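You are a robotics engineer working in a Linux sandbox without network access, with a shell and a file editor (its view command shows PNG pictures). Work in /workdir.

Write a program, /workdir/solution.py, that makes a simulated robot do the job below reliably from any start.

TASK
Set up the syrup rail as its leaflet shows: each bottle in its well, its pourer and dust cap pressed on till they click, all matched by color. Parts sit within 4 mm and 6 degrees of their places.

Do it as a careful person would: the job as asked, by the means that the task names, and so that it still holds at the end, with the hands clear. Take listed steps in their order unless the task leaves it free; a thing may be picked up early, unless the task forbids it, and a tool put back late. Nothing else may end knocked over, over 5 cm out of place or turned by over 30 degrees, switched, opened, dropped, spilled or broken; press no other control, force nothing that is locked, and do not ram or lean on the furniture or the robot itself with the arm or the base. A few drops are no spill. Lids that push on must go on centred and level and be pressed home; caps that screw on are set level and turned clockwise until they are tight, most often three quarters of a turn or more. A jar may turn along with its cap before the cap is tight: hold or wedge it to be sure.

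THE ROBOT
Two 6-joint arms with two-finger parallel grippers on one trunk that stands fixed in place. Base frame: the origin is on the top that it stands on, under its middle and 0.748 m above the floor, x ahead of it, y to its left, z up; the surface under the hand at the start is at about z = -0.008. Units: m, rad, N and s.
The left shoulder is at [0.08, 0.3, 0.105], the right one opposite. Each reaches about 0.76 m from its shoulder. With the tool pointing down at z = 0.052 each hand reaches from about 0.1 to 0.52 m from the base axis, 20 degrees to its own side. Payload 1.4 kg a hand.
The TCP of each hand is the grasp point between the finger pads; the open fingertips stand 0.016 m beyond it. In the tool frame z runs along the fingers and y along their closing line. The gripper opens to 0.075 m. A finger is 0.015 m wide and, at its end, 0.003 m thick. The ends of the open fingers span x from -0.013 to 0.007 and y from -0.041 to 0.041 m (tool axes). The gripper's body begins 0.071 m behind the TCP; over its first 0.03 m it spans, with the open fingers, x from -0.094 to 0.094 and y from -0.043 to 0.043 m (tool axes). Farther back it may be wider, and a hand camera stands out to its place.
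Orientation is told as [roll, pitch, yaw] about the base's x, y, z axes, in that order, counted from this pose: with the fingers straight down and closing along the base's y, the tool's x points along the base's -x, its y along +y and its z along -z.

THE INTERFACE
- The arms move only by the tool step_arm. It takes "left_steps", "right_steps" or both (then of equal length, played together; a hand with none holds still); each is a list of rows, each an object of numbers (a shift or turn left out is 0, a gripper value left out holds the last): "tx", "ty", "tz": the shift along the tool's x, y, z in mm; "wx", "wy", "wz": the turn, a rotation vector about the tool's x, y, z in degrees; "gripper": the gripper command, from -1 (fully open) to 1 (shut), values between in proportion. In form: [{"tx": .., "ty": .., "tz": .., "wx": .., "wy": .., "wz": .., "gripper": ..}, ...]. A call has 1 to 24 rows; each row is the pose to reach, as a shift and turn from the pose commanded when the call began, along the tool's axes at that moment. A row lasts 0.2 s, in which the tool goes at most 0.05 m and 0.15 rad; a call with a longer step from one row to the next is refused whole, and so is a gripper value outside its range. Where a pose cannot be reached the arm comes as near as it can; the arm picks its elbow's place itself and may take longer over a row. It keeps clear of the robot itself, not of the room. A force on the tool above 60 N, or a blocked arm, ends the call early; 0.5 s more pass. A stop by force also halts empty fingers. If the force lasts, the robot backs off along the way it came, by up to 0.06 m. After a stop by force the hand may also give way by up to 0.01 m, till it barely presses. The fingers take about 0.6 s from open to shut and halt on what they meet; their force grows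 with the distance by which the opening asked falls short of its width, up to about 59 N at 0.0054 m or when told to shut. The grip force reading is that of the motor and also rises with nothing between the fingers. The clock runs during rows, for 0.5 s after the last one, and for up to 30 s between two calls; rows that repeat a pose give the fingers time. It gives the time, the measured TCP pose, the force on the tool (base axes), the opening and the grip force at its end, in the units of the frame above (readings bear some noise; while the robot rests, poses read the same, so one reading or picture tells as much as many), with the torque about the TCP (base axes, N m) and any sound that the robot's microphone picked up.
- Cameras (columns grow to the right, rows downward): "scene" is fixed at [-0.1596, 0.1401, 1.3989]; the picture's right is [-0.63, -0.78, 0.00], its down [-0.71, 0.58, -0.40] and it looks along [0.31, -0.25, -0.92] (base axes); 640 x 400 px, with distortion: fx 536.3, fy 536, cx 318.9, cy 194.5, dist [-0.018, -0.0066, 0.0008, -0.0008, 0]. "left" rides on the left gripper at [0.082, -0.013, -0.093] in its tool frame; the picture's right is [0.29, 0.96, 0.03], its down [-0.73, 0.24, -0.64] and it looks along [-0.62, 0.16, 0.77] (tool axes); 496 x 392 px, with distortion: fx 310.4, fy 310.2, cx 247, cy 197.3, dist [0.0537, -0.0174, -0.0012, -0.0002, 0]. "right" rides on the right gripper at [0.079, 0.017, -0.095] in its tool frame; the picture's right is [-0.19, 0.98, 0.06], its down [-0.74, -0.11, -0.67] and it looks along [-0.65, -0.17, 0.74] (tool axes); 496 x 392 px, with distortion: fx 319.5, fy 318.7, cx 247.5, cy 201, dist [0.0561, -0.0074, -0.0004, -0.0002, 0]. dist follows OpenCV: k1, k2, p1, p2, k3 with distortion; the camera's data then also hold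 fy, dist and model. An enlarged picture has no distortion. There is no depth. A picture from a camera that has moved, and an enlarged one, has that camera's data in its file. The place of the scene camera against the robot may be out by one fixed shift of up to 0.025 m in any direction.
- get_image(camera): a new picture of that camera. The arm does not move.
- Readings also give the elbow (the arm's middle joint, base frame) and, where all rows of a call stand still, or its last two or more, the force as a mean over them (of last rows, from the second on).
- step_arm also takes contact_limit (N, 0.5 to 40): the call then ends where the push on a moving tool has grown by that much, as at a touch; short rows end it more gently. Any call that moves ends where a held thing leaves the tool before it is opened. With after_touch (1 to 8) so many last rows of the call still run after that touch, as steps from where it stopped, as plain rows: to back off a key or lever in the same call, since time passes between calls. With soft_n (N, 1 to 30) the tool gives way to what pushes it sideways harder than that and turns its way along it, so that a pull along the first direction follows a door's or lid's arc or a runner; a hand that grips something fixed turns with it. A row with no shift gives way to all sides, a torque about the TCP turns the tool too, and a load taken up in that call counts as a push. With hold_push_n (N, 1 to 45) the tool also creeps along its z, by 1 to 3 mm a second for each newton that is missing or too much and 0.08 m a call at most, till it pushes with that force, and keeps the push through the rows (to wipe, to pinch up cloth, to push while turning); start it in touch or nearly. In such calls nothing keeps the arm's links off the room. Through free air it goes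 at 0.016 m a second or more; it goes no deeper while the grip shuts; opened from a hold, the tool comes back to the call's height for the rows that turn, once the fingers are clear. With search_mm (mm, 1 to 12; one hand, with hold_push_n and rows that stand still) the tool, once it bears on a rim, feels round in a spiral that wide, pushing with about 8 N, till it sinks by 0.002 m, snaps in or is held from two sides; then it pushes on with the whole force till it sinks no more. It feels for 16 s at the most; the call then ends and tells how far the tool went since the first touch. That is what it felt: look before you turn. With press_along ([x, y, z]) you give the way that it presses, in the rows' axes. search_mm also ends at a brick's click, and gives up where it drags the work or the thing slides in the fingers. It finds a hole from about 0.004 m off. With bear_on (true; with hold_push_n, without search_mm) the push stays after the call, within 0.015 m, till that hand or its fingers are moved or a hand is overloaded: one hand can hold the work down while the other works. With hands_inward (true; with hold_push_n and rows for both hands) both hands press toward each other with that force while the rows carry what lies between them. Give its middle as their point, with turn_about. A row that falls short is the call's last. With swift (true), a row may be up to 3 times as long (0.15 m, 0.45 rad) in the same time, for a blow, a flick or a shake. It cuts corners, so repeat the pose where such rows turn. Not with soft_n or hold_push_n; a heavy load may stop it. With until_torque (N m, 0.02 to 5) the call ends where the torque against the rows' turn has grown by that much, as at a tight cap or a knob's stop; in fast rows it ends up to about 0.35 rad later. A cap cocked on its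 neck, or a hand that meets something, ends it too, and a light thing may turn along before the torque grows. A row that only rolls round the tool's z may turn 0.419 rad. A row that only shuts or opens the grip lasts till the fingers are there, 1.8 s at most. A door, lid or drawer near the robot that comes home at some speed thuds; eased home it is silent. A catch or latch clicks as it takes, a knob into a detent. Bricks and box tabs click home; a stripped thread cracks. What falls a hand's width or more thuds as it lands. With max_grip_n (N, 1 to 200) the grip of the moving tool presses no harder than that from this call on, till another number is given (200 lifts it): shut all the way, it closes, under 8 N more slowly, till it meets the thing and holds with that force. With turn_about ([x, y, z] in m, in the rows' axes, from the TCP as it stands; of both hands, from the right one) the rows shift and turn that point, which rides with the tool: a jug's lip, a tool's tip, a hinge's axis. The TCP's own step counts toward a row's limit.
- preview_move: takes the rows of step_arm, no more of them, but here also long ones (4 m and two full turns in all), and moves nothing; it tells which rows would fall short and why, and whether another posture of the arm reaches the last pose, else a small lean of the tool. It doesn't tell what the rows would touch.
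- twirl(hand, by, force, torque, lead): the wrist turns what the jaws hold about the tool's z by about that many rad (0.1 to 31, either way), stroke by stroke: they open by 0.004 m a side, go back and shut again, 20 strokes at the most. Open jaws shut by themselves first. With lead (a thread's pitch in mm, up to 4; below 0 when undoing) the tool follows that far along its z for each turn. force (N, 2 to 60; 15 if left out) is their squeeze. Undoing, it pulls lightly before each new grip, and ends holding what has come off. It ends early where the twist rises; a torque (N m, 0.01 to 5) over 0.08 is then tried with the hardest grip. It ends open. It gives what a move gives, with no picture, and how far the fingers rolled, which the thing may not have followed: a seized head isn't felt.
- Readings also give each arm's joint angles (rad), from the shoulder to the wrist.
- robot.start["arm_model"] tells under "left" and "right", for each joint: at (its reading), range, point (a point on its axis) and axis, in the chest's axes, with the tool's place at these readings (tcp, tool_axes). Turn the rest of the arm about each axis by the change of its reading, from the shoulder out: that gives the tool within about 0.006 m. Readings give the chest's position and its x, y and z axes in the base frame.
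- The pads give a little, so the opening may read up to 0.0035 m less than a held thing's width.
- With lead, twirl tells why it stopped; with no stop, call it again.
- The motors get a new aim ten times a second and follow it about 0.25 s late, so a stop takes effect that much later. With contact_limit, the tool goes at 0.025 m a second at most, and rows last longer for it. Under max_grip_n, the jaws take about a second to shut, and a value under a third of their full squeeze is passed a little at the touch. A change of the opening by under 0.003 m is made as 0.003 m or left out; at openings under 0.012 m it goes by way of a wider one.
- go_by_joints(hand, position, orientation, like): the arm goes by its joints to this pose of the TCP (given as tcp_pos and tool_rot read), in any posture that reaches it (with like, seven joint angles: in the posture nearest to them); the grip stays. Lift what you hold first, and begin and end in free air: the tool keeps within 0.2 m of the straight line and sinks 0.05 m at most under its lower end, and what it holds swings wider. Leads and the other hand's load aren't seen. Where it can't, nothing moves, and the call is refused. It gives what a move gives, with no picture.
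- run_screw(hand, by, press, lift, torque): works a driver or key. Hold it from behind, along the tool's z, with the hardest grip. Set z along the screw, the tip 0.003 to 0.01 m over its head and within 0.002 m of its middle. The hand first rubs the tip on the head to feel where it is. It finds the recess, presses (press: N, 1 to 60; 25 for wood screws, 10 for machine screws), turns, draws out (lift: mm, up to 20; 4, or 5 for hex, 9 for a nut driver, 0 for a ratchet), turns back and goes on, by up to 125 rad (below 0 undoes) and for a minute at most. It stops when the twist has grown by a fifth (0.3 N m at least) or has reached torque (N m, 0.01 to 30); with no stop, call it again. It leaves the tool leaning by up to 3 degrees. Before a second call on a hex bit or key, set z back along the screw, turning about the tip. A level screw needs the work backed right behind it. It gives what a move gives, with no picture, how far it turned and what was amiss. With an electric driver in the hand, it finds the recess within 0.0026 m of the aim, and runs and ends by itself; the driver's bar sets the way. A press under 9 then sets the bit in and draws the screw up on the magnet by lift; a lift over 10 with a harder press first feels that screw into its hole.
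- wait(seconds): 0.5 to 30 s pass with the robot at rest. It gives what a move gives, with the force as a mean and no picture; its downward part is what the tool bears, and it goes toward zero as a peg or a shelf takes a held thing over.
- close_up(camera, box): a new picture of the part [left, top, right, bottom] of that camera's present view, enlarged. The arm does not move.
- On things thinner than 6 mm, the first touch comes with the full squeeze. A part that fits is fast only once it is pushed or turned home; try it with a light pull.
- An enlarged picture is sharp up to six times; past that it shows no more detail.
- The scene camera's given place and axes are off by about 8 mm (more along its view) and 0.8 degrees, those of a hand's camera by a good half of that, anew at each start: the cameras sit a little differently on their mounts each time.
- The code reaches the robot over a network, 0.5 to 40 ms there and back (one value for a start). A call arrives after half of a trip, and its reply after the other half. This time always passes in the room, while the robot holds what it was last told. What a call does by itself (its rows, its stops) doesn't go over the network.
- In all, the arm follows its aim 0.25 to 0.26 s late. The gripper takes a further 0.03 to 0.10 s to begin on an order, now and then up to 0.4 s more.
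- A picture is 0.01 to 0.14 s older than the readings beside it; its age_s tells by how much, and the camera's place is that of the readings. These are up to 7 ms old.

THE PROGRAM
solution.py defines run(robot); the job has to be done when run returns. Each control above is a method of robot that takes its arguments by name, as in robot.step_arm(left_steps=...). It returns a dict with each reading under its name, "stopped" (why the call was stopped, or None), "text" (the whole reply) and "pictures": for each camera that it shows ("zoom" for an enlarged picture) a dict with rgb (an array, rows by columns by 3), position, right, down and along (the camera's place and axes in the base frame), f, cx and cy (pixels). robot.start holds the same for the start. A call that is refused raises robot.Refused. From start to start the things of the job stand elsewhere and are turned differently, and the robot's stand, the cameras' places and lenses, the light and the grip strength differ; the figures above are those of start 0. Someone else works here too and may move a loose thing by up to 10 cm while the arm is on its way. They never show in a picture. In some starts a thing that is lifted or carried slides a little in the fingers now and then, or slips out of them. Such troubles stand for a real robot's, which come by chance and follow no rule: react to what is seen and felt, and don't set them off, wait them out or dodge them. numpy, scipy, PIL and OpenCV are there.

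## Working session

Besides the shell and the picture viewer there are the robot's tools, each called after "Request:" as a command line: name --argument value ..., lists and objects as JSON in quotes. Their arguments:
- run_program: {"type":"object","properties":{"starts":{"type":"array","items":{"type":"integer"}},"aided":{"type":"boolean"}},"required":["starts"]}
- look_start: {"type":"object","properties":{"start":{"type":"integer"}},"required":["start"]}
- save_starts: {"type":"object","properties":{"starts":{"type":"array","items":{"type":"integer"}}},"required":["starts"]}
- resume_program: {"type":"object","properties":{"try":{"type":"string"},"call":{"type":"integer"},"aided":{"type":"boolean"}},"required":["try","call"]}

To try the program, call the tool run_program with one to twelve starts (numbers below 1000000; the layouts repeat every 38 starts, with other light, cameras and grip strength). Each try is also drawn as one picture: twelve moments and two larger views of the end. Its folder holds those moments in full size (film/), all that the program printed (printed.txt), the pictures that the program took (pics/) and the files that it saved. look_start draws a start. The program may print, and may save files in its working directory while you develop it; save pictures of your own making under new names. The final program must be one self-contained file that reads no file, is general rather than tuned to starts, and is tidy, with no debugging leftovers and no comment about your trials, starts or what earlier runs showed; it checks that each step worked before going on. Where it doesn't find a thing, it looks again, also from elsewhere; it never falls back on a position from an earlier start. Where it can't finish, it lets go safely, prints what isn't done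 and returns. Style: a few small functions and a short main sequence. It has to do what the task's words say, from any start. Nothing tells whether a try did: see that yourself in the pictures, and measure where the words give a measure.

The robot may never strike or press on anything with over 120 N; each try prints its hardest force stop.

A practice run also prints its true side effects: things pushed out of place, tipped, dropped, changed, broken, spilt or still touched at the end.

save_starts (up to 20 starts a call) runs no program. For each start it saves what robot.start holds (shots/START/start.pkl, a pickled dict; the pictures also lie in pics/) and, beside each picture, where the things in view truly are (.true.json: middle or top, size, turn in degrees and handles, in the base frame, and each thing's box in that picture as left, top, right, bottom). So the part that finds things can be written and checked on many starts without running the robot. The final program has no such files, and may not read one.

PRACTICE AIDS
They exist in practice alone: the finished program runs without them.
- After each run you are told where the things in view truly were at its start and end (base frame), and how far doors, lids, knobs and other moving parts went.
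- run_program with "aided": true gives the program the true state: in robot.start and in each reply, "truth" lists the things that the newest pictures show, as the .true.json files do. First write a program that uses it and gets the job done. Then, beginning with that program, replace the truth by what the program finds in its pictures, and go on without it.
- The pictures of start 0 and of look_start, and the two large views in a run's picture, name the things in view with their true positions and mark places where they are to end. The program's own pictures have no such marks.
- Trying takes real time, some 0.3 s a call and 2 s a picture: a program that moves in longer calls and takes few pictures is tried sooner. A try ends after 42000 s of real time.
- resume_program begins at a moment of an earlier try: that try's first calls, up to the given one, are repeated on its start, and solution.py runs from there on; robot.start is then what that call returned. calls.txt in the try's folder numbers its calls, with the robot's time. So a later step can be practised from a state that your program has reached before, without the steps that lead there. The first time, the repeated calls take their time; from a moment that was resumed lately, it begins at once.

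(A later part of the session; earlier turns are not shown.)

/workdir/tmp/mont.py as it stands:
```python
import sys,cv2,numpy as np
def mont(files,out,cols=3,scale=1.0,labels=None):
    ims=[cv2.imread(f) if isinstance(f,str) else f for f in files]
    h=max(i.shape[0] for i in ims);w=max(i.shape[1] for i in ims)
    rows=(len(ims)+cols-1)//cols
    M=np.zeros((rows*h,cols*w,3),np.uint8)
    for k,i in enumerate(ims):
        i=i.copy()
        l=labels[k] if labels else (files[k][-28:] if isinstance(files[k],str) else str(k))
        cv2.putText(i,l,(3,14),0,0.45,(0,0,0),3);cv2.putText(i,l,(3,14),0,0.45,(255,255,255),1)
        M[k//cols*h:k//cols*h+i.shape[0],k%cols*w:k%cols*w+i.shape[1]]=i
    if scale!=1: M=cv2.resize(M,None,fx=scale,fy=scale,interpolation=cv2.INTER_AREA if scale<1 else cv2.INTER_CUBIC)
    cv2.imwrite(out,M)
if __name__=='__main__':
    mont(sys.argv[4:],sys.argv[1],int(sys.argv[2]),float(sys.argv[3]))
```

```bash
cd /workdir && cat src/shapes.py src/calib.py
```

```text
# ---------------------------------------------------------------- shapes, and fitting them to pictures

ROOM, TINT, HOLE, BLACK, STEEL, GLASS, LIP, WOOD = range(8)
COLOURS = ("green", "red", "yellow", "blue")


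def lathe(*rows, at=((0, 0),)):
    """Cone bands (x, y, z0, r0, z1, r1, material) from rows (z, radius, material up to there) in mm."""
    rows = [(z + 0.005 * i, *rest) for i, (z, *rest) in enumerate(rows)]
    return np.array([[x, y, *a[:2], *b[:2], 1000 * b[2]] for x, y in at for a, b in zip(rows, rows[1:])]) / 1000


WELLS = [(x, 0) for x in (-105, -35, 35, 105)]
RINGS = [(x, 55) for x in (-87, -29, 29, 87)]
PEGS = [(x, -55) for x in (-87, -29, 29, 87)]
SHAPES = {
    "bottle": lathe((0, 0), (0, 22, GLASS), (3, 24, GLASS), (40, 24.25, GLASS), (88, 24.25, TINT), (92, 24, GLASS), (102, 21, GLASS),
                    (113, 12.5, GLASS), (135, 12.5, GLASS), (135, 9.5, LIP), (112, 9, GLASS)),
    "pourer": lathe((0, 0), (0, 7, BLACK), (2.6, 8.5, BLACK), (19.2, 8.5, BLACK), (19.2, 13, TINT), (20.2, 14, TINT), (30.2, 14, TINT),
                    (31.2, 13, TINT), (31.3, 5.8, TINT), (41, 5.8, STEEL), (41, 3.4, STEEL), (65, 3.2, STEEL), (66.9, 2.3, STEEL),
                    (66.9, 0, STEEL)),
    "cap": lathe((26, 0), (26, 3.5, HOLE), (2, 3.3, HOLE), (0, 5.5, TINT), (0, 7.17, TINT), (26.6, 7.17, TINT), (30, 6.55, TINT),
                 (31.9, 4.2, TINT), (31.9, 0, TINT)),
    "rail": lathe((45, 34), (45, 24.6, WOOD), (10, 24.6, BLACK), (10, 0, LIP), at=WELLS),
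    "board": np.r_[lathe((8, 14), (28, 14, HOLE), (28, 8.8, WOOD), (8, 8.8, BLACK), (8, 0, BLACK), at=RINGS),
                   lathe((8, 3.3), (17, 3.3, HOLE), (17, 0, WOOD), at=PEGS)],
}
# The same things for keeping clear of them: middle and half sizes of cylinders and boxes, in mm.
BULK = {
    "bottle": [((0, 0, 53), (24, 53)), ((0, 0, 120), (13, 15))],
    "pourer": [((0, 0, 10), (8.6, 10)), ((0, 0, 25), (14, 6)), ((0, 0, 49), (4.5, 18))],
    "cap": [((0, 0, 16), (7.2, 16))],
    "rail": [((0, 0, 22), (145, 42, 23))],
    "board": [((0, 0, 4), (120, 100, 4))] + [((*at, 18), (14, 10)) for at in RINGS] + [((*at, 12), (3.3, 5)) for at in PEGS],
}


def tint(rgb, colour):
    """How strongly pixels show one of the four colours, from 0 to 1."""
    r, g, b = np.moveaxis(np.asarray(rgb, np.float32), -1, 0)
    if colour == "yellow":
        return (2.4 * (np.minimum(g, 0.8 * r) - 1.3 * b) / (r + 200)).clip(0)
    main, rest, gain = {"red": (r, 1.6 * g, 1.5), "green": (g, 1.05 * np.maximum(r, b), 2.3),
                        "blue": (b, 1.1 * np.maximum(r, g), 2.2)}[colour]
    return (gain * (main - rest) / (main + 100)).clip(0)


def likeness(rgb, colour):
    """How much pixels look like each material."""
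    light = np.log(rgb.max(-1) + 15) / 2
    pale = np.log(rgb.min(-1) + 15)
    return np.stack([0 * light, 1.5 * tint(rgb, colour or "red"), -light, -light, 0 * light, pale - light, pale - light, 0 * light])


class Body:
    """A thing of known shape with its pose and its size factor."""

    def __init__(self, kind, colour, T, size):
        self.kind, self.colour, self.T, self.size = kind, colour, T, size

    @property
    def name(self):
        return f"{self.colour} {self.kind}" if self.colour else self.kind

    def at(self, T):
        return Body(self.kind, self.colour, T, self.size)

    def point(self, z, x=0.0, y=0.0):
        return self.T[:3, :3] @ [x, y, z] * self.size + self.T[:3, 3]

    def solids(self):
        return [Solid(self.T, np.array(middle) * self.size / 1000, np.array(half) * self.size / 1000) for middle, half in BULK[self.kind]]

    def balls(self):
        """Balls (x, y, z, radius) that fill a part."""
        return np.array([[*self.point((middle[2] + z) / 1000), r * self.size / 1000] for middle, (r, half) in BULK[self.kind]
                         for z in np.linspace(-1, 1, 4) * max(half - 0.8 * r, 0)])

    def lowest(self):
        """The point on which a part rests."""
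        _, _, z, r = SHAPES[self.kind].T[:4]
        rim = self.T[:3, 3] + self.size * (z[:, None] * self.T[:3, 2] + r[:, None] * frame(UP, self.T[:3, 2], -UP)[:3, 0])
        return rim[rim[:, 2].argmin()]

    def hits(self, eye, rays):
        """Distance to the surface that each ray meets first, and its material."""
        x, y, z0, r0, z1, r1, material = SHAPES[self.kind].T
        ox, oy, oz = (eye - self.T[:3, 3]) @ self.T[:3, :3] / self.size
        dx, dy, dz = (rays @ self.T[:3, :3]).T[..., None]
        slope = (r1 - r0) / (z1 - z0)
        r = r0 + slope * (oz - z0)
        a, b = dx ** 2 + dy ** 2 - (slope * dz) ** 2, (ox - x) * dx + (oy - y) * dy - r * slope * dz
        square = b ** 2 - a * ((ox - x) ** 2 + (oy - y) ** 2 - r ** 2)
        far = (np.multiply.outer([-1, 1], np.sqrt(np.abs(square))) - b) / a
        far = np.where((square > 0) & (far > 0) & ((oz + far * dz - z0) * (oz + far * dz - z1) <= 0), far, np.inf).min(0)
        return far.min(1) * self.size, np.where(np.isfinite(far.min(1)), material[far.argmin(1)], ROOM).astype(int)

    def contour(self, eye):
        """Points on the edges that an eye sees, their normals, and the materials behind and ahead of them."""
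        local_eye = (eye - self.T[:3, 3]) @ self.T[:3, :3] / self.size
        spacing = {"cap": 0.001, "pourer": 0.0014}.get(self.kind, 0.003)
        points, tangents = [], []
        for x, y, z0, r0, z1, r1, material in SHAPES[self.kind]:
            turn = np.linspace(0, 2 * np.pi, int(2 * np.pi * r1 / spacing), endpoint=False)
            points.append(np.c_[x + r1 * np.cos(turn), y + r1 * np.sin(turn), z1 + 0 * turn])
            tangents.append(np.c_[-np.sin(turn), np.cos(turn), 0 * turn])
            ex, ey, ez = local_eye - [x, y, z0]
            grazing = (r0 + ez * (r1 - r0) / (z1 - z0)) / np.hypot(ex, ey)
            count = round(np.hypot(z1 - z0, r1 - r0) / spacing)
            for turn in np.arctan2(ey, ex) + np.arccos(grazing) * np.array([-1, 1]) if abs(grazing) < 1 and count else []:
                a, b = (np.array([x + r * np.cos(turn), y + r * np.sin(turn), z]) for z, r in ((z0, r0), (z1, r1)))
                points.append(a + (np.arange(count)[:, None] + 0.5) / count * (b - a))
                tangents.append(np.tile(b - a, (count, 1)))
        points = carry(self.T, np.concatenate(points) * self.size)
        normals = unit(np.cross(points - eye, np.concatenate(tangents) @ self.T[:3, :3].T))
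        sides = np.array([self.hits(eye, unit(points + step * normals - eye))[1] for step in (-4e-5, 4e-5)])
        real = (sides[0] != sides[1]) & ((self.kind != "rail") | (sides.min(0) != ROOM))
        return points[real], normals[real], sides[:, real]


def in_sight(picture, points, others=()):
    """Which points are inside the picture and hidden neither by the camera's own hand nor by other bodies."""
    eye = picture.T[:3, 3]
    pixels = picture.pixels(points)
    seen = ((pixels > 3) & (pixels < np.array(picture.rgb.shape[1::-1]) - 4)).all(1)
    for block in picture.blocks:
        seen &= ~block.hides(eye, points)
    for other in others:
        seen &= other.hits(eye, unit(points - eye))[0] > np.linalg.norm(points - eye, axis=1)
    return seen


def sight_mask(picture, places):
    """The same as a mask for a fine grid of places (n, m, 3), with a margin."""
    coarse = places[2::5, 2::5]
    seen = in_sight(picture, coarse.reshape(-1, 3)).reshape(coarse.shape[:2])
    return cv2.resize(cv2.erode(seen.astype(np.uint8), np.ones((3, 3))), places.shape[1::-1])


def edges(body, picture, reach, others=()):
    """Contour points, their normals, how far along those the picture shows the edge, and how clearly (0 to 1)."""
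    points, normals, sides = body.contour(picture.T[:3, 3])
    seen = in_sight(picture, points, others)
    points, normals, sides = points[seen], normals[seen], sides[:, seen]
    if not len(points):
        return points, normals, np.zeros(0), np.zeros(0)
    pixel = np.linalg.norm(points - picture.T[:3, 3], axis=1).mean() / picture.f
    step = max(reach / 10, 0.7 * pixel)
    steps = np.arange(-13, 14) * step
    along = unit(np.cross(normals, points - picture.T[:3, 3]))
    lines = points[:, None] + steps[:, None] * normals[:, None]
    rgb = np.mean([sample(picture.rgb, picture.pixels(lines + shift * step * along[:, None])) for shift in (-1.5, 0, 1.5)], 0)
    rise = lambda v: (v[:, 4:] + v[:, 3:-1] - v[:, 1:-3] - v[:, :-4]) / 2
    like, each = likeness(rgb, body.colour), np.arange(len(points))
    sharp = np.linalg.norm(rise(rgb), axis=-1)
    plain = np.isin(sides, (ROOM, STEEL, WOOD)).all(0)[:, None]
    clear = np.where(plain, sharp / 300, np.sqrt(rise(like[sides[1], each] - like[sides[0], each]).clip(0) * sharp / 200))
    best = 1 + (clear * np.exp(-0.5 * (steps[2:-2] / reach) ** 2))[:, 1:-1].argmax(1)
    best = (best + np.argmax([sharp[each, best + k] for k in (-1, 0, 1)], 0) - 1).clip(1, 21)
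    before, top, after = (sharp[each, best + k] for k in (-1, 0, 1))
    between = ((after - before) / np.maximum(4 * top - 2 * before - 2 * after, 1e-6)).clip(-1, 1)
    return points, normals, steps[2 + best] + between * step, np.tanh(clear[each, best] / 0.15) ** 2


def fit(body, pictures, reaches, spread=(0.02, 0.02, 0.02, 0.5, 0.5, 0.5, 0), others=(), play=0.0015):
    """The body moved so that its edges lie on those in the pictures, and the share of edges that then do.

    `spread` tells how well its shift, turn (own axes) and size are known. All cameras but the last may be off by `play`."""
    scale = np.r_[spread, np.full(3 * len(pictures) - 3, play), 0, 0, 0]
    x = np.zeros(len(scale))
    moved = body.at(body.T)
    for reach in reaches:
        rows, misses, weights = [], [], []
        for i, picture in enumerate(pictures):
            own = slice(7 + 3 * i, 10 + 3 * i)
            seen = moved.at(shifted(moved.T, (x * scale)[own]))
            points, normals, miss, clear = edges(seen, picture, reach, others)
            arm = points - seen.T[:3, 3]
            J = np.zeros((len(points), len(x)))
            J[:, :7] = np.c_[normals @ body.T[:3, :3], np.cross(arm, normals) @ body.T[:3, :3], (arm * normals).sum(1)]
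            J[:, own] = normals
            rows.append(J * scale), misses.append(miss), weights.append(clear)
        J, miss, clear = np.concatenate(rows), np.concatenate(misses), np.concatenate(weights)
        change = np.zeros(len(x))
        for tolerance in reach * np.array([1, 0.5, 0.3, 0.25]):
            agreement = clear / (1 + ((miss - J @ change) / tolerance) ** 2) ** 2
            weighted = J.T * agreement / (0.5 * reach) ** 2
            change = np.linalg.solve(weighted @ J + np.eye(len(x)), weighted @ miss - x)
        x += change
        moved = Body(body.kind, body.colour, body.T @ twist((x * scale)[:6]), body.size * (1 + x[6] * scale[6]))
    moved.shifts = (x * scale)[7:].reshape(-1, 3)
    return moved, agreement.sum() / (len(agreement) + 10)


# ---------------------------------------------------------------- calibration on the leaflet's print

def print_features(picture, sheet):
    """SIFT features of the picture as seen square to the sheet: their pixels, descriptors and places on it."""
    u, v = np.meshgrid(np.arange(-0.36, 0.36, 0.0009), np.arange(-0.25, 0.25, 0.0009))
    places = (sheet[:3, 3] + u[..., None] * sheet[:3, 0] + v[..., None] * sheet[:3, 1]).astype(np.float32)
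    grey = sample(cv2.cvtColor(picture.rgb, cv2.COLOR_RGB2GRAY), picture.pixels(places))
    points, descriptors = cv2.SIFT_create(900, contrastThreshold=0.025).detectAndCompute(grey, sight_mask(picture, places))
    if len(points) < 30:
        return None
    places = sample(places, np.array([[p.pt for p in points]]))[0]
    return picture.pixels(places), descriptors, places


def common_points(a, b):
    """Pixels of the same spots of one plane in two sets of features, (n, 2, 2)."""
    likeness = unit(a[1]).astype(np.float32) @ unit(b[1]).astype(np.float32).T
    best = likeness.argmax(1)
    second, first = np.partition(likeness, -2, axis=1)[:, -2:].T
    clear = (1 - first < 0.6 * (1 - second)) & (likeness.argmax(0)[best] == np.arange(len(best)))
    pairs = np.stack([a[0][clear], b[0][best[clear]]], 1)
    if len(pairs) < 25:
        return pairs[:0]
    return pairs[cv2.findHomography(pairs[:, 0], pairs[:, 1], cv2.RANSAC, 0.8)[1].ravel() > 0]


def match_prints(pictures, sheet):
    """Picture numbers (n, 2) and viewing rays in camera axes (n, 2, 3) of spots seen twice."""
    features = [print_features(p, sheet) for p in pictures]
    numbers, rays = [], []
    links = np.zeros(len(pictures))
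    for i, j in RANDOM.permutation(list(itertools.combinations(range(len(pictures)), 2))):
        if features[i] and features[j] and min(links[i], links[j]) < 7:
            pairs = RANDOM.permutation(common_points(features[i], features[j]))[:30]
            if len(pairs) >= 22:
                links[[i, j]] += 1
                numbers += [(i, j)] * len(pairs)
                rays += list(np.stack([pictures[k].rays(pairs[:, n]) @ pictures[k].T[:3, :3] for n, k in enumerate((i, j))], 1))
    return np.array(numbers), np.array(rays), links > 1


def fingertips(pictures, mount):
    """Viewing rays (camera axes) of the two open fingertips: the ends of what stays dark in all pictures."""
    lightest = np.sort([cv2.cvtColor(p.rgb, cv2.COLOR_RGB2GRAY) for p in pictures], 0)[-5:-1].mean(0).astype(np.float32)
    T = pictures[0].T @ np.linalg.inv(mount)
    steps = np.arange(-60, 61) * 0.0002
    rays = []
    for side in (-1, 1):
        tip = TIP * [1, side, 1]
        across = frame(tip, tip - mount[:3, 3], UP)
        points = tip - steps[:, None, None] * across[:3, 0] + steps[:, None] * across[:3, 1]
        patch = sample(lightest, pictures[0].pixels(carry(T, points)))
        dark = patch < (np.percentile(patch[-20:], 8) + np.median(patch[:40])) / 2
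        labels = cv2.connectedComponents(dark.astype(np.uint8))[1]
        finger = labels == 1 + np.argmax(np.bincount(labels[-1], minlength=2)[1:])
        row = np.argmax(finger.sum(1) >= 6)
        column = np.average(np.arange(len(steps)), weights=finger[row:row + 6].sum(0) + 1e-9)
        end = tip - steps[row] * across[:3, 0] + np.interp(column, np.arange(len(steps)), steps) * across[:3, 1]
        rays.append(unit(end - mount[:3, 3]) @ mount[:3, :3])
    return np.array(rays)


TIP = np.array([0.0046, 0.0391, 0.016])
ARM_SPREAD = np.r_[0.02, 0.02, 0.02, 0.07, 0.07, 0.07, [0.003] * 3, [0.006] * 3, 0.4 * GIVE]


def calibrate(pictures, sheet, arms):
    """Fit each arm's joint errors and camera mount so that all pictures agree on the sheet's print; gives the printed spots."""
    numbers, rays, linked = match_prints(pictures, sheet)
    own = {name: [i for i, p in enumerate(pictures) if p.hand == name] for name in arms}
    if min(linked[i].sum() for i in own.values()) < 9:
        raise Trouble("the leaflet was seen too seldom")
    tips = {name: fingertips([pictures[i] for i in own[name]], arms[name].told_mount) for name in arms}
    readings = {name: np.array([[pictures[i].reading, pictures[i].command] for i in own[name]]).swapaxes(0, 1) for name in arms}
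    spread = np.r_[ARM_SPREAD, ARM_SPREAD, 0.1, 0.3, 0.3, np.full(6 * len(pictures), 0.0015)]

    def spots(x):
        cameras = np.zeros((len(pictures), 4, 4))
        tip_miss = []
        for (name, arm), y in zip(arms.items(), x[:30].reshape(2, 15)):
            arm.zero_error, arm.mount, arm.give = y[:6], arm.told_mount @ twist(y[6:12]), GIVE + y[12:]
            q = readings[name][0] + arm.error(*readings[name]) + x[33:].reshape(-1, 6)[own[name]]
            cameras[own[name]] = chain(name, q)[0] @ arm.mount
            tip_miss.append(np.cross(carry(np.linalg.inv(arm.mount), TIP * [[1, -1, 1], [1, 1, 1]]), tips[name]))
        plane = sheet @ twist([0, 0, *x[30:33], 0])
        local = (np.linalg.inv(plane) @ cameras)[numbers]
        way = np.einsum("nkij,nkj->nki", local[..., :3, :3], rays)
        far = -local[..., 2, 3:] / way[..., 2:]
        on_plane = local[..., :3, 3] + far * way
        gain = np.abs(way[..., 2:] / far).min(1) / 0.0008
        return (on_plane[:, 0] - on_plane[:, 1])[:, :2] * gain, np.ravel(tip_miss) / 0.0005, carry(plane, on_plane.mean(1))

    def misfit(x):
        return np.concatenate([np.ravel(part) for part in spots(x * spread)[:2]])

    x = np.zeros(len(spread))
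    for count, tolerance in [(33, t) for t in (300, 100, 30, 10, 10, 5, 5)] + [(len(x), t) for t in (5, 2)]:
        miss = misfit(x)
        J = np.array([misfit(x + step) - miss for step in 1e-3 * np.eye(len(x))[:count]]).T * 1e3
        change = np.zeros(count)
        for _ in range(3):
            weighted = J.T / (1 + ((miss + J @ change) / tolerance) ** 2)
            change = -np.linalg.solve(weighted @ J + np.eye(count), weighted @ miss + x[:count])
        x[:count] += change
    miss, _, printed = spots(x * spread)
    log("calibrated", np.median(np.abs(miss)), linked.sum(), len(pictures), [a.zero_error * 1000 for a in arms.values()])
    if np.median(np.abs(miss)) > 2:
        raise Trouble("the pictures of the leaflet do not agree")
    return printed[np.abs(miss).max(1) < 3]
```

```bash
cd /workdir && cat src/see.py src/room.py src/debug.py src/exp9.py
```

```text
# ---------------------------------------------------------------- recognising the parts

# Height of the middle of the coloured band, its radius, and the part's length.
BAND = {"bottle": (0.064, 0.024, 0.135), "pourer": (0.0252, 0.014, 0.067), "cap": (0.0155, 0.0072, 0.032)}
PATCH = {"bottle": 0.0023, "pourer": 0.00042, "cap": 0.00042}


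def blobs(picture, colour):
    """Viewing ray and solid angle of each patch of a colour."""
    strength = cv2.GaussianBlur(tint(picture.rgb, colour), (0, 0), 1)
    contrast = cv2.morphologyEx(strength, cv2.MORPH_GRADIENT, np.ones((5, 5)))
    found = np.zeros((0, 3))
    for level in np.arange(0.2, 0.6, 0.05):
        mask = cv2.morphologyEx((strength > level).astype(np.uint8), cv2.MORPH_OPEN, np.ones((3, 3)))
        count, labels, stats, middles = cv2.connectedComponentsWithStats(mask)
        rim = mask > cv2.erode(mask, np.ones((3, 3)))
        crisp = np.bincount(labels[rim], np.minimum(contrast[rim], 0.2) - 0.1, count) > 0
        found = np.r_[found, np.c_[middles, stats[:, 4]][crisp]]
    rays = picture.rays(found[:, :2])
    return rays, found[:, 2] * (rays @ picture.T[:3, 2]) ** 3 / picture.f ** 2


def resemblance(body, picture, middle):
    """How well the body's materials match those in the picture around a place."""
    eye = picture.T[:3, 3]
    grid = np.linspace(-0.65, 0.65, 26) * BAND[body.kind][2]
    points = carry(frame(middle, middle - eye), np.array([[x, y, 0] for x in grid for y in grid]))
    points = points[in_sight(picture, points)]
    if len(points) < 50:
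        return 0.0
    like = likeness(sample(picture.rgb, picture.pixels(points[None])).astype(float), body.colour)[:, 0]
    found = body.hits(eye, unit(points - eye))[1]
    match = lambda mask, value: unit(mask - mask.mean()) @ unit(value - value.mean())
    second = {"bottle": GLASS, "pourer": BLACK, "cap": HOLE}[body.kind]
    return 0.7 * match(np.isin(found, (TINT, HOLE)), like[TINT]) + 0.3 * match(found == second, like[second])


def recognise(kind, colour, size, near, pictures):
    """The pose of a part whose coloured band is near a place, standing or lying, and how well it fits."""
    height, radius, length = BAND[kind]
    eyes, across = [near], [0.02 * np.eye(3)]
    for picture in pictures:
        eye = picture.T[:3, 3]
        rays, spans = blobs(picture, colour)
        if len(rays):
            ray = rays[np.argmin(np.abs(np.log(spans * np.sum((near - eye) ** 2) / PATCH[kind]))
                                 + np.log(np.sum(np.cross(rays, near - eye) ** 2, 1) + 0.3 * PATCH[kind]))]
            eyes.append(eye), across.append(np.eye(3) - np.outer(ray, ray))

    def guess(axis):
        bulge = 0.8 * radius * (kind == "bottle") * unit(np.cross(axis, np.cross(eyes - near, axis)))
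        place = np.linalg.solve(sum(across), np.einsum("nij,nj->i", across, eyes - bulge))
        return Body(kind, colour, frame(place - height * size * axis, axis), size)

    turns = np.arange(16) * np.pi / 8
    guesses = [guess(axis) for axis in unit(np.r_[[UP], np.c_[np.cos(turns), np.sin(turns), 0 * turns + 0.1 * (kind == "pourer")]])]
    middle = guesses[0].point(height)
    guesses[1:] = sorted(guesses[1:], key=lambda body: -sum(resemblance(body, p, middle) for p in pictures))
    reaches = np.sqrt(radius / 0.014) * np.array([0.005, 0.004, 0.003, 0.002, 0.0012, 0.0012])

    def refined(body):
        body, score = fit(body, pictures, reaches)
        stable = kind == "cap" or body.T[2, 2] > -0.8
        return body, stable * score * np.mean([resemblance(body, p, middle) for p in pictures])

    best = max((refined(body) for body in guesses[:4]), key=lambda found: found[1])
    flipped = refined(best[0].at(best[0].T @ twist([0, 0, 2 * height * size, np.pi, 0, 0])))
    DEBUG['flip']=(best[1],flipped[1])
    return max(best, flipped, key=lambda found: found[1])


def sightings(pictures, colour, table, known):
    """Places on the table where the pictures agree on a patch of a colour, with its area and those pictures."""
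    eyes, rays, spans, owner = [], [], [], []
    for i, picture in enumerate(pictures):
        eye = picture.T[:3, 3]
        ray, span = blobs(picture, colour)
        far = (table + 0.02 - eye[2]) / np.minimum(ray[:, 2], -0.01)
        good = (far < 0.9) & (np.abs(np.log(span * far ** 2 / 0.0007)) < 2.3) & in_sight(picture, eye + far[:, None] * ray, known)
        eyes += [eye] * good.sum()
        owner += [i] * good.sum()
        rays += list(ray[good])
        spans += list(span[good])
    if not rays:
        return []
    eyes, rays, spans, owner = map(np.array, (eyes, rays, spans, owner))
    places = np.concatenate([eyes + (table + z - eyes[:, 2:]) / rays[:, 2:] * rays for z in (0.014, 0.005, 0.024, 0.035, 0.05, 0.062, 0.075)])
    ways = places[:, None] - eyes
    areas = spans * (ways ** 2).sum(-1)
    near = np.exp(-(np.cross(ways, rays) ** 2).sum(-1) / (0.007 ** 2 + 0.15 * areas))
    visible = np.array([in_sight(picture, places, known) for picture in pictures]).T
    found = []
    for _ in range(8):
        votes = np.array([(near * (owner == i)).max(1) for i in range(len(pictures))]).T
        best = np.argmax((votes - 0.3 * visible).sum(1))
        witnesses = [p for p, vote in zip(pictures, votes[best]) if vote > 0.2]
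        if not witnesses:
            break
        witnesses.sort(key=lambda p: -np.linalg.norm((p.T[:3, 3] - places[best]) * [1.5, 1.5, 1]))
        used = near[best] > 0.15
        found.append((places[best], np.percentile(areas[best, used], 80), witnesses[-3:]))
        near[:, used] = 0
    return found


def find_parts(pictures, colour, table, size, known):
    """The best match for each kind of part of one colour."""
    matches = [(*recognise(kind, colour, size, place, witnesses), n)
               for n, (place, area, witnesses) in enumerate(sightings(pictures, colour, table, known))
               for kind in BAND if 0.15 < area / PATCH[kind] < 2.5]
    parts, taken = {}, set()
    for body, score, n in sorted(matches, key=lambda match: -match[1]):
        if score > 0.04 and body.kind not in parts and n not in taken:
            parts[body.kind] = body
            body.score = score
            taken.add(n)
    DEBUG['m']=matches
    return parts.values()


# ---------------------------------------------------------------- recognising the rail and the board

CELL = 0.002
GROUND = np.stack(np.meshgrid(np.arange(-0.08, 0.76, CELL), np.arange(-0.88, 0.8, CELL), [0.0]), -1)[:, :, 0]


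def from_above(picture, z):
    """The picture laid out on a level plane, and a mask of where it shows that plane."""
    seen = sight_mask(picture, GROUND + z * UP) * (unit(picture.T[:3, 3] - z * UP - GROUND)[..., 2] > 0.45)
    return sample(picture.rgb, picture.pixels(GROUND + z * UP)).astype(np.float32), seen


def find_row(kind, pictures, table, size):
    """The rail or the pourer board, by its row of four round openings, and how well it fits."""
    holes, radius, top = {"rail": (WELLS, 0.0246, 0.045), "board": (RINGS, 0.0088, 0.028)}[kind]
    around = np.add.outer(1j * np.arange(-18, 19), np.arange(-18, 19)) * CELL
    ring = np.exp(-((np.abs(around) - radius * size) / 0.003) ** 2 + 2j * np.angle(around))
    total, count = 0.0, 0.7
    for picture in pictures:
        rgb, seen = from_above(picture, table + top * size)
        light = np.log(rgb.sum(-1) + 40)
        slope = cv2.Sobel(light, -1, 1, 0) + 1j * cv2.Sobel(light, -1, 0, 1)
        field = seen * slope ** 2 / (np.abs(slope) ** 2 + 0.3)
        roundness = cv2.filter2D(field.real, -1, ring.real) + cv2.filter2D(field.imag, -1, ring.imag)
        total, count = total + cv2.dilate(roundness, np.ones((7, 7))) * seen, count + seen
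    votes = cv2.GaussianBlur(total / count, (0, 0), 2)
    peaks = np.argwhere(votes == cv2.dilate(votes, np.ones((15, 15))))
    peaks = peaks[np.argsort(-votes[tuple(peaks.T)])[:30]]
    pitch = (holes[1][0] - holes[0][0]) * size / 1000
    rows = np.array([a + np.outer(np.arange(4) - i, b - a) / (j - i) for a, b in itertools.combinations(peaks, 2)
                     for i, j in itertools.combinations(range(4), 2) if abs(np.linalg.norm(b - a) * CELL / (j - i) / pitch - 1) < 0.13])
    if not len(rows):
        return None, 0.0
    found = []
    best = sample(GROUND, rows[np.argsort(-np.sqrt(sample(votes, rows[..., ::-1]).clip(0)).sum(1))[:3], ::3, ::-1])
    for ends in np.r_[best, best[:, ::-1]]:
        T = frame(ends.mean(0) + table * UP, UP, ends[1] - ends[0]) @ twist([0, -holes[0][1] * size / 1000, 0, 0, 0, 0])
        views = sorted(pictures, key=lambda p: in_sight(p, np.linspace(*ends, 8) + (table + top) * UP).sum()
                       / np.linalg.norm(p.T[:3, 3] - ends.mean(0)))[-4:]
        found.append(fit(Body(kind, None, T, size), views, (0.012, 0.01, 0.008, 0.005, 0.003, 0.003),
                         (0.02, 0.02, 0.02, 0.005, 0.005, 0.2, 0.05 * (kind == "rail")), play=0.003))
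    return max(found, key=lambda match: match[1])


def label_patch(rail, well, side):
    """Points (1, n, 3) on the rail's flank where the label of a well would be."""
    x, z = np.meshgrid(WELLS[well][0] + np.arange(-24, 25, 3), np.arange(20, 38, 3))
    return carry(rail.T, np.c_[x.ravel(), np.full(x.size, 42 * side), z.ravel()] * rail.size / 1000)[None]


def read_labels(rail, pictures):
    """The colours of the wells in their order along the rail, or None if its labels were not seen well."""
    votes = np.zeros((2, 4, 4))
    for picture, side, well in itertools.product(pictures, (0, 1), range(4)):
        patch = label_patch(rail, well, 2 * side - 1)
        if unit(picture.T[:3, 3] - patch[0, 0]) @ rail.T[:3, 1] * (2 * side - 1) > 0.15 and in_sight(picture, patch[0]).all():
            on, above = (sample(picture.rgb, picture.pixels(patch + lift * UP)) for lift in (0, 0.04))
            seen = [np.percentile(tint(on, colour), 60) - np.percentile(tint(above, colour), 60) for colour in COLOURS]
            votes[side, well] = np.maximum(votes[side, well], np.clip(seen, 0, 0.3))
    ranking = sorted((votes[:, range(4), order].sum(1).max(), order) for order in itertools.permutations(range(4)))
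    log("labels", ranking[-2:])
    return [COLOURS[i] for i in ranking[-1][1]] if ranking[-1][0] > max(0.55, ranking[-2][0] + 0.12) else None


def find_heaps(pictures, table, things):
    """Solids over the large patches of cloth on the table."""
    views = [from_above(picture, table + 0.02) for picture in pictures]
    share = sum((tint(rgb, "green") > 0.05) * seen for rgb, seen in views) / (sum(seen for _, seen in views) + 0.1)
    for thing in things:
        share[np.linalg.norm(GROUND[..., :2] - thing.point(0.05)[:2], axis=-1) < 0.07] = 0
    mask = cv2.morphologyEx((cv2.blur(share, (9, 9)) > 0.7).astype(np.uint8), cv2.MORPH_OPEN, np.ones((29, 29)))
    heaps = []
    for outline in cv2.findContours(mask, cv2.RETR_EXTERNAL, cv2.CHAIN_APPROX_SIMPLE)[0]:
        columns, rows = cv2.approxPolyDP(cv2.convexHull(outline), 4, True)[:, 0].T
        foot = GROUND[rows, columns] + table * UP
        heaps.append(Hull(np.r_[foot, foot + 0.05 * UP, 0.7 * foot + 0.3 * foot.mean(0) + 0.15 * UP]))
    return heaps


def clutter(pictures, table):
    """For each cell of the ground, its distance from anything but bare table."""
    views = [from_above(picture, table) for picture in pictures]
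    odd = 0.0
    for rgb, seen in views:
        shade = cv2.GaussianBlur(np.log(rgb + 25), (0, 0), 1)
        edge = np.linalg.norm(cv2.morphologyEx(shade, cv2.MORPH_GRADIENT, np.ones((3, 3))), axis=-1)
        odd = odd + cv2.dilate(((edge > 0.22) * seen).astype(np.uint8), np.ones((5, 5)))
    count = sum(seen for _, seen in views)
    _, labels, stats, _ = cv2.connectedComponentsWithStats((odd < 0.4 * count).astype(np.uint8))
    return cv2.distanceTransform((labels > 0).astype(np.uint8), cv2.DIST_L2, 3) * CELL


# ---------------------------------------------------------------- the room as far as it is known

PARK = np.array([-0.5, -0.6, 1.9, 1.0, 1.57, 0.0])
LEAFLET_LEAN = 0.54
# Height above the rail's foot of each part's lower end when it is home, and of the opening that it enters.
SEAT = {"bottle": 0.010, "pourer": 0.126, "cap": 0.167}
MOUTH = {"bottle": 0.045, "pourer": 0.145, "cap": 0.193}


class Room:
    """The arms, and where the things stand. Until it has been looked over, all that lies low counts as filled."""

    def __init__(self, robot):
        self.table, self.surveyed = 0.0, False
        self.leaflet = Hull([[x, y, z] for y in (-0.55, 0.55) for x, z in ((0.39, 0), (0.54, 0.26), (0.95, 0.26), (0.95, 0))])
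        self.things, self.heaps, self.order, self.done = {}, [], None, set()
        self.arms = {name: Arm(robot, name, self) for name in SIDE}

    def solids(self, arm, skip=()):
        solids = [Solid(np.eye(4), [0, 0, self.table - 1.003], [3, 3, 1]), rod(np.zeros(3), np.array([-0.1, 0, 0.6]), 0.05), self.leaflet]
        if not self.surveyed and "unknown" not in skip:
            solids.append(Solid(np.eye(4), [0.6, 0, 0], [0.52, 1.5, 0.15]))
        others = [a for a in self.arms.values() if a is not arm] + [t for name, t in self.things.items() if name not in skip]
        return solids + self.heaps + [solid for other in others for solid in other.solids()]

    def seat(self, kind, colour):
        """A part as it is to stand in the rail."""
        rail = self.things["rail"]
        return Body(kind, colour, pose(rail.T[:3, :3], rail.point(SEAT[kind], WELLS[self.order.index(colour)][0] / 1000)), rail.size)

    def put(self, thing):
        """Note where a thing is; what stands in the rail goes with it."""
        self.things[thing.name] = thing
        if thing.kind == "rail":
            for kind, colour in self.done:
                self.put(self.seat(kind, colour))

    def level(self, thing):
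        """Take the table's height from a thing that was just seen resting on it or on the board."""
        foot = thing.T[:3, 3] if thing.kind == "rail" else thing.lowest()
        board = self.things.get("board")
        on_board = board and (np.abs(carry(np.linalg.inv(board.T), foot[None])[0, :2]) < np.array([0.12, 0.1]) * board.size).all()
        table = foot[2] - (0.008 * board.size if on_board else 0)
        if abs(table - self.things["rail"].T[2, 3]) < 0.018:
            self.table = table
            if board:
                board.T[2, 3] = table - 0.002


def tour(arm, postures):
    """Pictures from all postures that can be reached, nearest first."""
    pictures, postures = [], list(postures)
    while postures:
        try:
            arm.go(postures.pop(int(np.argmin([np.abs(q - arm.q).max() for q in postures]))))
        except Trouble:
            continue
        arm.rest(0.8)
        pictures.append(arm.look(margin=0.005))
    arm.go(PARK)
    return pictures


def raise_arms(room):
    for arm in room.arms.values():
        lifted = shifted(arm.T @ twist([0, 0, 0, 0, -0.3, 0]), [-0.01, 0, 0.09])
        arm.play(arm.paced(np.linspace(arm.q, arm.solve(lifted)[0], 20), 0.15), 0.0)
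    for arm in room.arms.values():
        arm.go(PARK)


def leaflet_views(arm, sheet, count):
    """Pictures of the leaflet from postures that differ as much as they can."""
    q, ways, _ = map(np.concatenate, zip(*(arm.viewpoints(sheet[None, :3, 3], 0.22, 0.55) for _ in range(3))))
    q = q[np.argsort(-unit(ways) @ sheet[:3, 2])[:max(count, (unit(ways) @ sheet[:3, 2] > 0.6).sum())]]
    chosen = [0]
    while len(chosen) < count:
        chosen.append(np.argmax(np.linalg.norm((q[:, None] - q[chosen]) * [1, 1, 1, 1, 1, 0.5], axis=-1).min(1)))
    return tour(arm, q[chosen])


def learn_arms(room):
    """Find the leaflet, calibrate both arms on its print, and note the space that it takes."""
    sheet_at = lambda y: frame([0.54, y, 0.12], [-np.cos(LEAFLET_LEAN), 0, np.sin(LEAFLET_LEAN)], [0, -1, 0])
    pictures = [p for arm in room.arms.values() for p in leaflet_views(arm, sheet_at(0.12 * SIDE[arm.name]), 3)]
    for count in (13, 8, 8):
        features = [print_features(p, sheet_at(0.15 * SIDE[p.hand])) for p in pictures]
        places = np.concatenate([[[0, 0, 0.1]]] + [f[2] for f in features if f])
        sheet = sheet_at(np.median(places[(places[:, 2] > 0.04) & (places[:, 2] < 0.26), 1]))
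        log("leaflet y", sheet[1, 3])
        pictures += [p for arm in room.arms.values() for p in leaflet_views(arm, sheet, count)]
        try:
            printed = calibrate(pictures, sheet, room.arms)
        except Trouble:
            continue
        normal = np.linalg.svd(printed - printed.mean(0), full_matrices=False)[2][2]
        stand = frame(printed.mean(0), UP, normal * np.sign(normal[0]))
        low, high = np.percentile(carry(np.linalg.inv(stand), printed), [0.2, 99.8], axis=0)
        foot, top, lean = -stand[2, 3] - 0.01, high[2] + 0.018, np.tan(np.arcsin(abs(normal[2])))
        outline = ((foot * lean, foot), (top * lean, top), (top * lean + 0.035, foot))
        room.leaflet = Hull(carry(stand, np.array([[x, y, z] for y in (low[1] - 0.016, high[1] + 0.016) for x, z in outline])))
        return
    raise Trouble("the arms could not be calibrated on the leaflet")


def sweep(room):
    """Pictures that show each place within reach a few times."""
    pictures = []
    cells = GROUND[::20, ::20].reshape(-1, 3) + (room.table + 0.02) * UP
    for arm in room.arms.values():
        arm.set_grip(0.075)
        reach = np.linalg.norm(cells - [0.06, 0.3 * SIDE[arm.name], 0], axis=1)
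        own = cells[(cells[:, 1] * SIDE[arm.name] > -0.1) & (cells[:, 0] > -0.02) & (reach > 0.09) & (reach < 0.6)]
        q = np.concatenate([arm.viewpoints(cell[None], 0.3, 0.45)[0][:40] for cell in RANDOM.permutation(own)[:12]])
        eyes = (chain(arm.name, q)[0] @ arm.mount)[:, None, :3, 3]
        shown = arm.sees(q, own) & arm.sees(q, own + 0.06 * UP) & np.array([~room.leaflet.hides(eye[0], own) for eye in eyes])
        shown &= (np.linalg.norm(eyes - own, axis=-1) < 0.55) & (unit(eyes - own)[..., 2] > 0.55)
        need, chosen = np.ones(len(own)), []
        for _ in range(9):
            chosen.append(np.argmax(shown @ need))
            need[shown[chosen[-1]]] *= 0.35
            shown[np.linalg.norm(eyes[:, 0] - eyes[chosen[-1], 0], axis=1) < 0.04] = False
        pictures += tour(arm, q[chosen])
    for picture in pictures:
        picture.blocks.append(room.leaflet)
    return pictures


def flank_views(room):
    """Pictures of both flanks of the rail, as square as the cameras can get."""
    rail, pictures = room.things["rail"], []
    for arm in room.arms.values():
        postures = []
        for side in (-1, 1):
            points = np.array([rail.point(0.03, x / 1000, 0.045 * side) for x, _ in WELLS])
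            q, ways, share = arm.viewpoints(points, 0.25, 0.45, skip=("unknown", "rail"))
            postures.append(q[np.argmax(share * np.minimum(unit(ways) @ rail.T[:3, 1] * side, 0.6))])
        pictures += tour(arm, postures)
    return pictures


def survey(room):
    """Look the table over and note the rail, the board, the loose parts and the cloth."""
    room.surveyed = False
    room.pictures = pictures = sweep(room)
    known = room.things.get("rail")
    rail, score = find_row("rail", pictures, room.table, known.size if known else 1.0)
    log("rail", score, rail and (rail.T[:3, 3], rail.size))
    if score > 0.3:
        room.put(known.at(rail.T) if known else rail)
    elif not known:
        raise Trouble("the rail was not found")
    rail = room.things["rail"]
    room.table = rail.T[2, 3]
    room.order = room.order or read_labels(rail, pictures) or read_labels(rail, pictures + flank_views(room))
    if not room.order:
        raise Trouble("the rail's labels could not be read")
    board, score = find_row("board", pictures, room.table, rail.size)
    log("board", score, board and board.T[:3, 3])
    if score > 0.2:
        room.put(board)
    block = Hull([rail.point(z, x, y) for x in (-0.15, 0.15) for y in (-0.045, 0.045) for z in (-0.01, 0.045)])
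    for picture in pictures:
        picture.blocks.append(block)
    placed = [room.seat(*part) for part in room.done]
    for colour in COLOURS:
        for part in find_parts(pictures, colour, room.table, rail.size, placed):
            if (part.kind, colour) not in room.done:
                room.put(part)
                log("found", part.name, part.score, part.point(BAND[part.kind][2] / 2), part.T[:3, 2])
    room.heaps = find_heaps(pictures, room.table, [t for t in room.things.values() if t.colour == "green"])
    room.surveyed = True


import pickle, time
np.set_printoptions(precision=3, suppress=True, linewidth=200)
DEBUG = {"shots": []}
def log(*a):
    r = DEBUG.get("room")
    t = max(x.reply["time_s"] for x in r.arms.values()) if r else 0
    print("%5.0f" % t, *[round(float(x), 3) if isinstance(x, (float, np.floating)) else x for x in a], flush=True)
def plain(x):
    if isinstance(x, (Picture, Body, Hull, Solid, Room, Arm)):
        return {"@": type(x).__name__, **{k: plain(v) for k, v in x.__dict__.items() if k not in ("robot", "room")}}
    if isinstance(x, dict): return {k: plain(v) for k, v in x.items()}
    if isinstance(x, (list, tuple)): return [plain(v) for v in x]
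    return x
def revive(x):
    if isinstance(x, dict) and "@" in x:
        o = globals()[x["@"]].__new__(globals()[x["@"]]); o.__dict__.update({k: revive(v) for k, v in x.items() if k != "@"})
        if x["@"] == "Room":
            for a in o.arms.values(): a.room = o
        return o
    if isinstance(x, dict): return {k: revive(v) for k, v in x.items()}
    if isinstance(x, list): return [revive(v) for v in x]
    return x
def keep(name, x): pickle.dump(plain(x), open(name + ".pkl", "wb"))
def fetch(path): return revive(pickle.load(open(path, "rb")))

def run(robot):
    room=DEBUG['room']=Room(robot)
    raise_arms(room); learn_arms(room)
    try: survey(room)
    finally:
        room.truth={t['name']:t for c in('scene','left','right') for t in robot.get_image(camera=c).get('truth',[])}
        keep('room',room); log('cpu',time.process_time()); print(' '*3000)
```

```bash
cd /workdir && cat tmp/common.py tmp/tr.py tmp/s1.py; cat src/exp8.py; cat runs/018_start17/printed.txt | grep -v '^ *$' | cut -c1-200
```

```text
import sys,pickle,glob,time,types,os
sys.path[:0]=['/workdir/tmp']
os.environ.setdefault('OMP_NUM_THREADS','1');os.environ.setdefault('OPENBLAS_NUM_THREADS','1')
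from mont import mont
for _f in ['kin','arm','calib','shapes','see','room','plan','job','debug']:
    _p=f'/workdir/src/{_f}.py'
    if os.path.exists(_p): exec(compile(open(_p).read(),_p,'exec'))
np.set_printoptions(precision=2,suppress=True,linewidth=220)
def P(d):
    p=Picture.__new__(Picture); p.__dict__.update(d); p.__dict__.setdefault('hand','scene'); return p
def load(run):
    d=pickle.load(open(run+'/log.pkl','rb'))
    for k in('scene','sweep','cal'): d[k]=[P(x) for x in d[k]]
    arms={}
    for h in SIDE:
        a=Arm.__new__(Arm); a.name=h; a.told_mount=a.mount=d['mount'][h]; a.zero_error=np.zeros(6); a.give=GIVE; arms[h]=a
        if 'arms' in d: a.__dict__.update(d['arms'][h])
    d['arms']=arms
    d['close']=[P(x) for x in d.get('close',[])]
    for p in d['scene']: p.blocks=[]
    for p in d['close']+d['sweep']+d['cal']:
        p.blocks=[Hull(carry(p.T@np.linalg.inv(arms[p.hand].mount), b)) for b in hand_blocks(p.width,.0015)]
    return d
def bgr(p): return np.ascontiguousarray(p.rgb[...,::-1])
def dots(im,uv,c=(0,255,0),r=1):
    for u in np.asarray(uv).reshape(-1,2):
        if abs(u).max()<5000: cv2.circle(im,(int(u[0]*16+.5),int(u[1]*16+.5)),int(r*16),c,-1,cv2.LINE_AA,4)
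    return im

def draw(p,bodies,reach=None,im=None):
    im=bgr(p) if im is None else im
    for b in bodies:
        o=[x for x in bodies if x is not b]
        pts,n,m,c=edges(b,p,reach or .001,o)
        dots(im,p.pixels(pts),(255,0,255),.8)
        if reach: dots(im,p.pixels((pts+n*m[:,None])[c>.15]),(255,255,0),.6)
    return im
COL={'mint':'green','grenadine':'red','honey':'yellow','curacao':'blue'}
def kc(name):
    w=name.split(); return w[-1],COL.get(w[0],w[0] if w[0] in COLOURS else None)
import json,glob,os,pickle,numpy as np
def truth(s):
    T={}
    for c in ('scene','left','right'):
        for t in json.load(open(f'/workdir/shots/{s}/pics/000_{c}.true.json'))['things']: T[t['name']]=t
    return T
S=sorted(int(x) for x in os.listdir('/workdir/shots') if os.path.exists(f'/workdir/shots/{x}/start.pkl'))
if __name__=='__main__':
    for s in S:
        T=truth(s); d=pickle.load(open(f'shots/{s}/start.pkl','rb'))
        g=lambda n:(f"{T[n]['centre']} {T[n]['yaw']}" if n in T else None)
        print(s,'rail',g('syrup rail'),T.get('syrup rail',{}).get('size'),'leaf',g('syrup rail leaflet'),'cam',d['pictures']['scene']['position'].round(2), d['pictures']['scene']['f'])
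exec(open('/workdir/tmp/common.py').read())
for s in sys.argv[1].split(','):
    d=load(f'runs/009_start{s}'); tr=d['truth']; size=tr['syrup rail']['size'][0]/.29
    L=tr['syrup rail leaflet']; pts=d['pts']; c=np.median(pts,0)
    n=np.linalg.svd(pts-pts.mean(0),full_matrices=False)[2][2]; n*=np.sign(n[2])
    F=frame(c,n,UP); loc=carry(np.linalg.inv(F),pts); Lc=carry(np.linalg.inv(F),np.array([L['centre']]))[0]
    u=np.percentile(loc[:,1],[.2,99.8])-Lc[1]
    print(s,'leaf u/half',u/L['size'][0]*2,'z',np.percentile(pts[:,2],[.2,99.8])/L['size'][2],'lean %.1f'%np.degrees(np.arcsin(n[2])),'centre behind %.3f'%Lc[2])
    FL=flat(*L['centre'][:2],0,np.radians(L['yaw'])); w,dp,h=L['size']
    H=Hull(carry(FL,np.array([[x*w/2,y,z] for x in(-1,1) for y,z in((-dp/2,-.01),(dp/2,-.01),(dp/2,h),(dp/2-.04,h))])))
    for p in d['sweep']: p.blocks.append(H)
    t0=time.time()
    rail,sc=find_row('rail',d['sweep'],-.005,1.0); t=tr['syrup rail']
    yaw=lambda b:np.degrees(np.arctan2(b.T[1,0],b.T[0,0]))
    print('  rail %.2f'%sc,(rail.point(.0225)-t['centre'])*1000,'yaw %.1f/%d'%(yaw(rail),t['yaw']),'size %.3f/%.3f'%(rail.size,size),end=' ')
    b,sc=find_row('board',d['sweep'],rail.T[2,3],rail.size); t=tr['pourer board']
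    print('  board %.2f'%sc,(b.point(.014)-t['centre'])*1000,'yaw %.1f/%d'%(yaw(b),t['yaw']),'%.1fs'%(time.time()-t0))
    out=[]
    for col in COLOURS:
        got={b.kind:b for b in find_parts(d['sweep'],col,rail.T[2,3],rail.size,[])}
        for n,t in tr.items():
            k,c=kc(n)
            if c==col and k in BAND:
                if k not in got: out.append(f'{col} {k} MISSING'); continue
                e=np.linalg.norm(got[k].point(BAND[k][2]/2)-t['centre']); dt=abs(np.degrees(np.arccos(got[k].T[2,2]))-t['tilt'])
                out.append(f'{col[0]}{k[0]} {got[k].score:.2f}'+(f' BAD {e*1000:.0f}mm {dt:.0f}deg' if e>.025 or dt>15 else ''))
        out.append('(%.2f)'%max([0]+[m[1] for m in DEBUG['m'] if m[0] not in got.values()]))
    print('  ',' '.join(out),'%.1fs'%(time.time()-t0))

import pickle
class Room:
    def __init__(s):
        s.arms={}
        lean=twist([0.39,0,0,0,0.52,0])
        s.fixed=[Solid(np.eye(4),[.6,0,0],[.52,1.5,.15]),Solid(lean,[.2,0,0],[.2,.55,.30]),Solid(np.eye(4),[.75,0,0],[.2,.55,.26]),rod(np.zeros(3),np.array([-.1,0,.6]),.05),Solid(np.eye(4),[0,0,-.5],[2,2,.55])]
    def solids(s,arm,skip): return s.fixed+[x for a in s.arms.values() if a is not arm for x in a.solids()]
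def run(robot):
    room=Room()
    for h in SIDE: room.arms[h]=Arm(robot,h,room)
    A=room.arms
    park=np.array([-0.5,-0.6,1.9,1.0,1.57,0])
    for a in A.values():
        Tt=a.T@twist([0,0,0,0,-.3,0]); q=a.solve(shifted(Tt,[-.01,0,.09]))[0]
        a.play(a.paced(np.linspace(a.q,q,20),.15),0.0)
    for a in A.values(): a.go(park)
    a=A['right']; log=[]
    room.fixed[0]=Solid(np.eye(4),[.6,.6,0],[.52,.75,.15])
    for p,tilt,yaw in(([.38,-.3,.24],70,0),([.36,-.45,.22],60,-.9),([.3,-.35,.12],15,0),([.3,-.5,.13],25,-.5)):
        t=np.radians(tilt); T=frame(p,[np.sin(t)*np.cos(yaw),np.sin(t)*np.sin(yaw),-np.cos(t)],-UP); q,m=a.solve(T); a.go(q)
        a.note(robot.wait(seconds=.5)); a.feel_friction(); print('==',tilt,(a.drag*1000).round().tolist())
        for d in([0,0,0],[0,0,0],[2,-1,0],[2,-1,0],[2,-1,-12],[2,-1,0],[-1,1,0],[-1,1,0],[-1,1,-40],[-1,1,-40],[0,0,0],[0,0,0]):
            d=np.array(d)/1000; Tt=shifted(T,d); a.glide(Tt)
            print(d*1000,((a.T[:3,3]-p-d)*1000).round(1),((a.q-a.solve(Tt)[0])*1000).round())
        print((a.drag*1000).round().tolist(),a.reply['time_s'])
    print(' '*3000)
   39 leaflet y -0.161
  139 calibrated 0.325 30 32 [array([  2.706,  -2.693,   0.724, -12.854,  24.334,  61.615]), array([ -6.886,  -0.704,  -6.217, -18.271, -36.434, -27.275])]
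  212 rail 0.591 (array([ 0.333, -0.166, -0.005]), np.float64(0.9349687644981375))
  212 labels [(np.float64(0.5470621287822723), (1, 2, 3, 0)), (np.float64(0.6081535443663597), (3, 2, 1, 0))]
  236 labels [(np.float64(0.6000000238418579), (1, 2, 3, 0)), (np.float64(1.0087187886238098), (3, 2, 1, 0))]
  236 board 0.448 [ 0.285 -0.507 -0.007]
  236 found green bottle 0.296 [ 0.442 -0.093  0.011] [-0.002 -1.    -0.025]
  236 found green cap 0.224 [ 0.225 -0.6    0.001] [-0.179 -0.982  0.061]
  236 found green pourer 0.206 [ 0.413 -0.574 -0.   ] [ 0.561 -0.827 -0.027]
  236 found red bottle 0.472 [0.18  0.168 0.018] [-0.999  0.029 -0.015]
  236 found red pourer 0.267 [ 0.394 -0.402  0.002] [-0.745  0.665  0.056]
  236 found red cap 0.253 [0.191 0.192 0.026] [ 1.    -0.022  0.022]
  236 found yellow pourer 0.194 [ 0.404 -0.648  0.001] [ 0.989 -0.118 -0.086]
  236 found yellow bottle 0.11 [0.307 0.044 0.061] [ 0.058 -0.034  0.998]
  236 found blue bottle 0.656 [0.531 0.158 0.015] [ 0.999  0.031 -0.021]
  236 found blue cap 0.388 [ 0.23  -0.555  0.002] [-0.945  0.322  0.059]
  236 found blue pourer 0.233 [ 0.455 -0.466  0.004] [0.104 0.936 0.338]
  236 cpu 23.377
```

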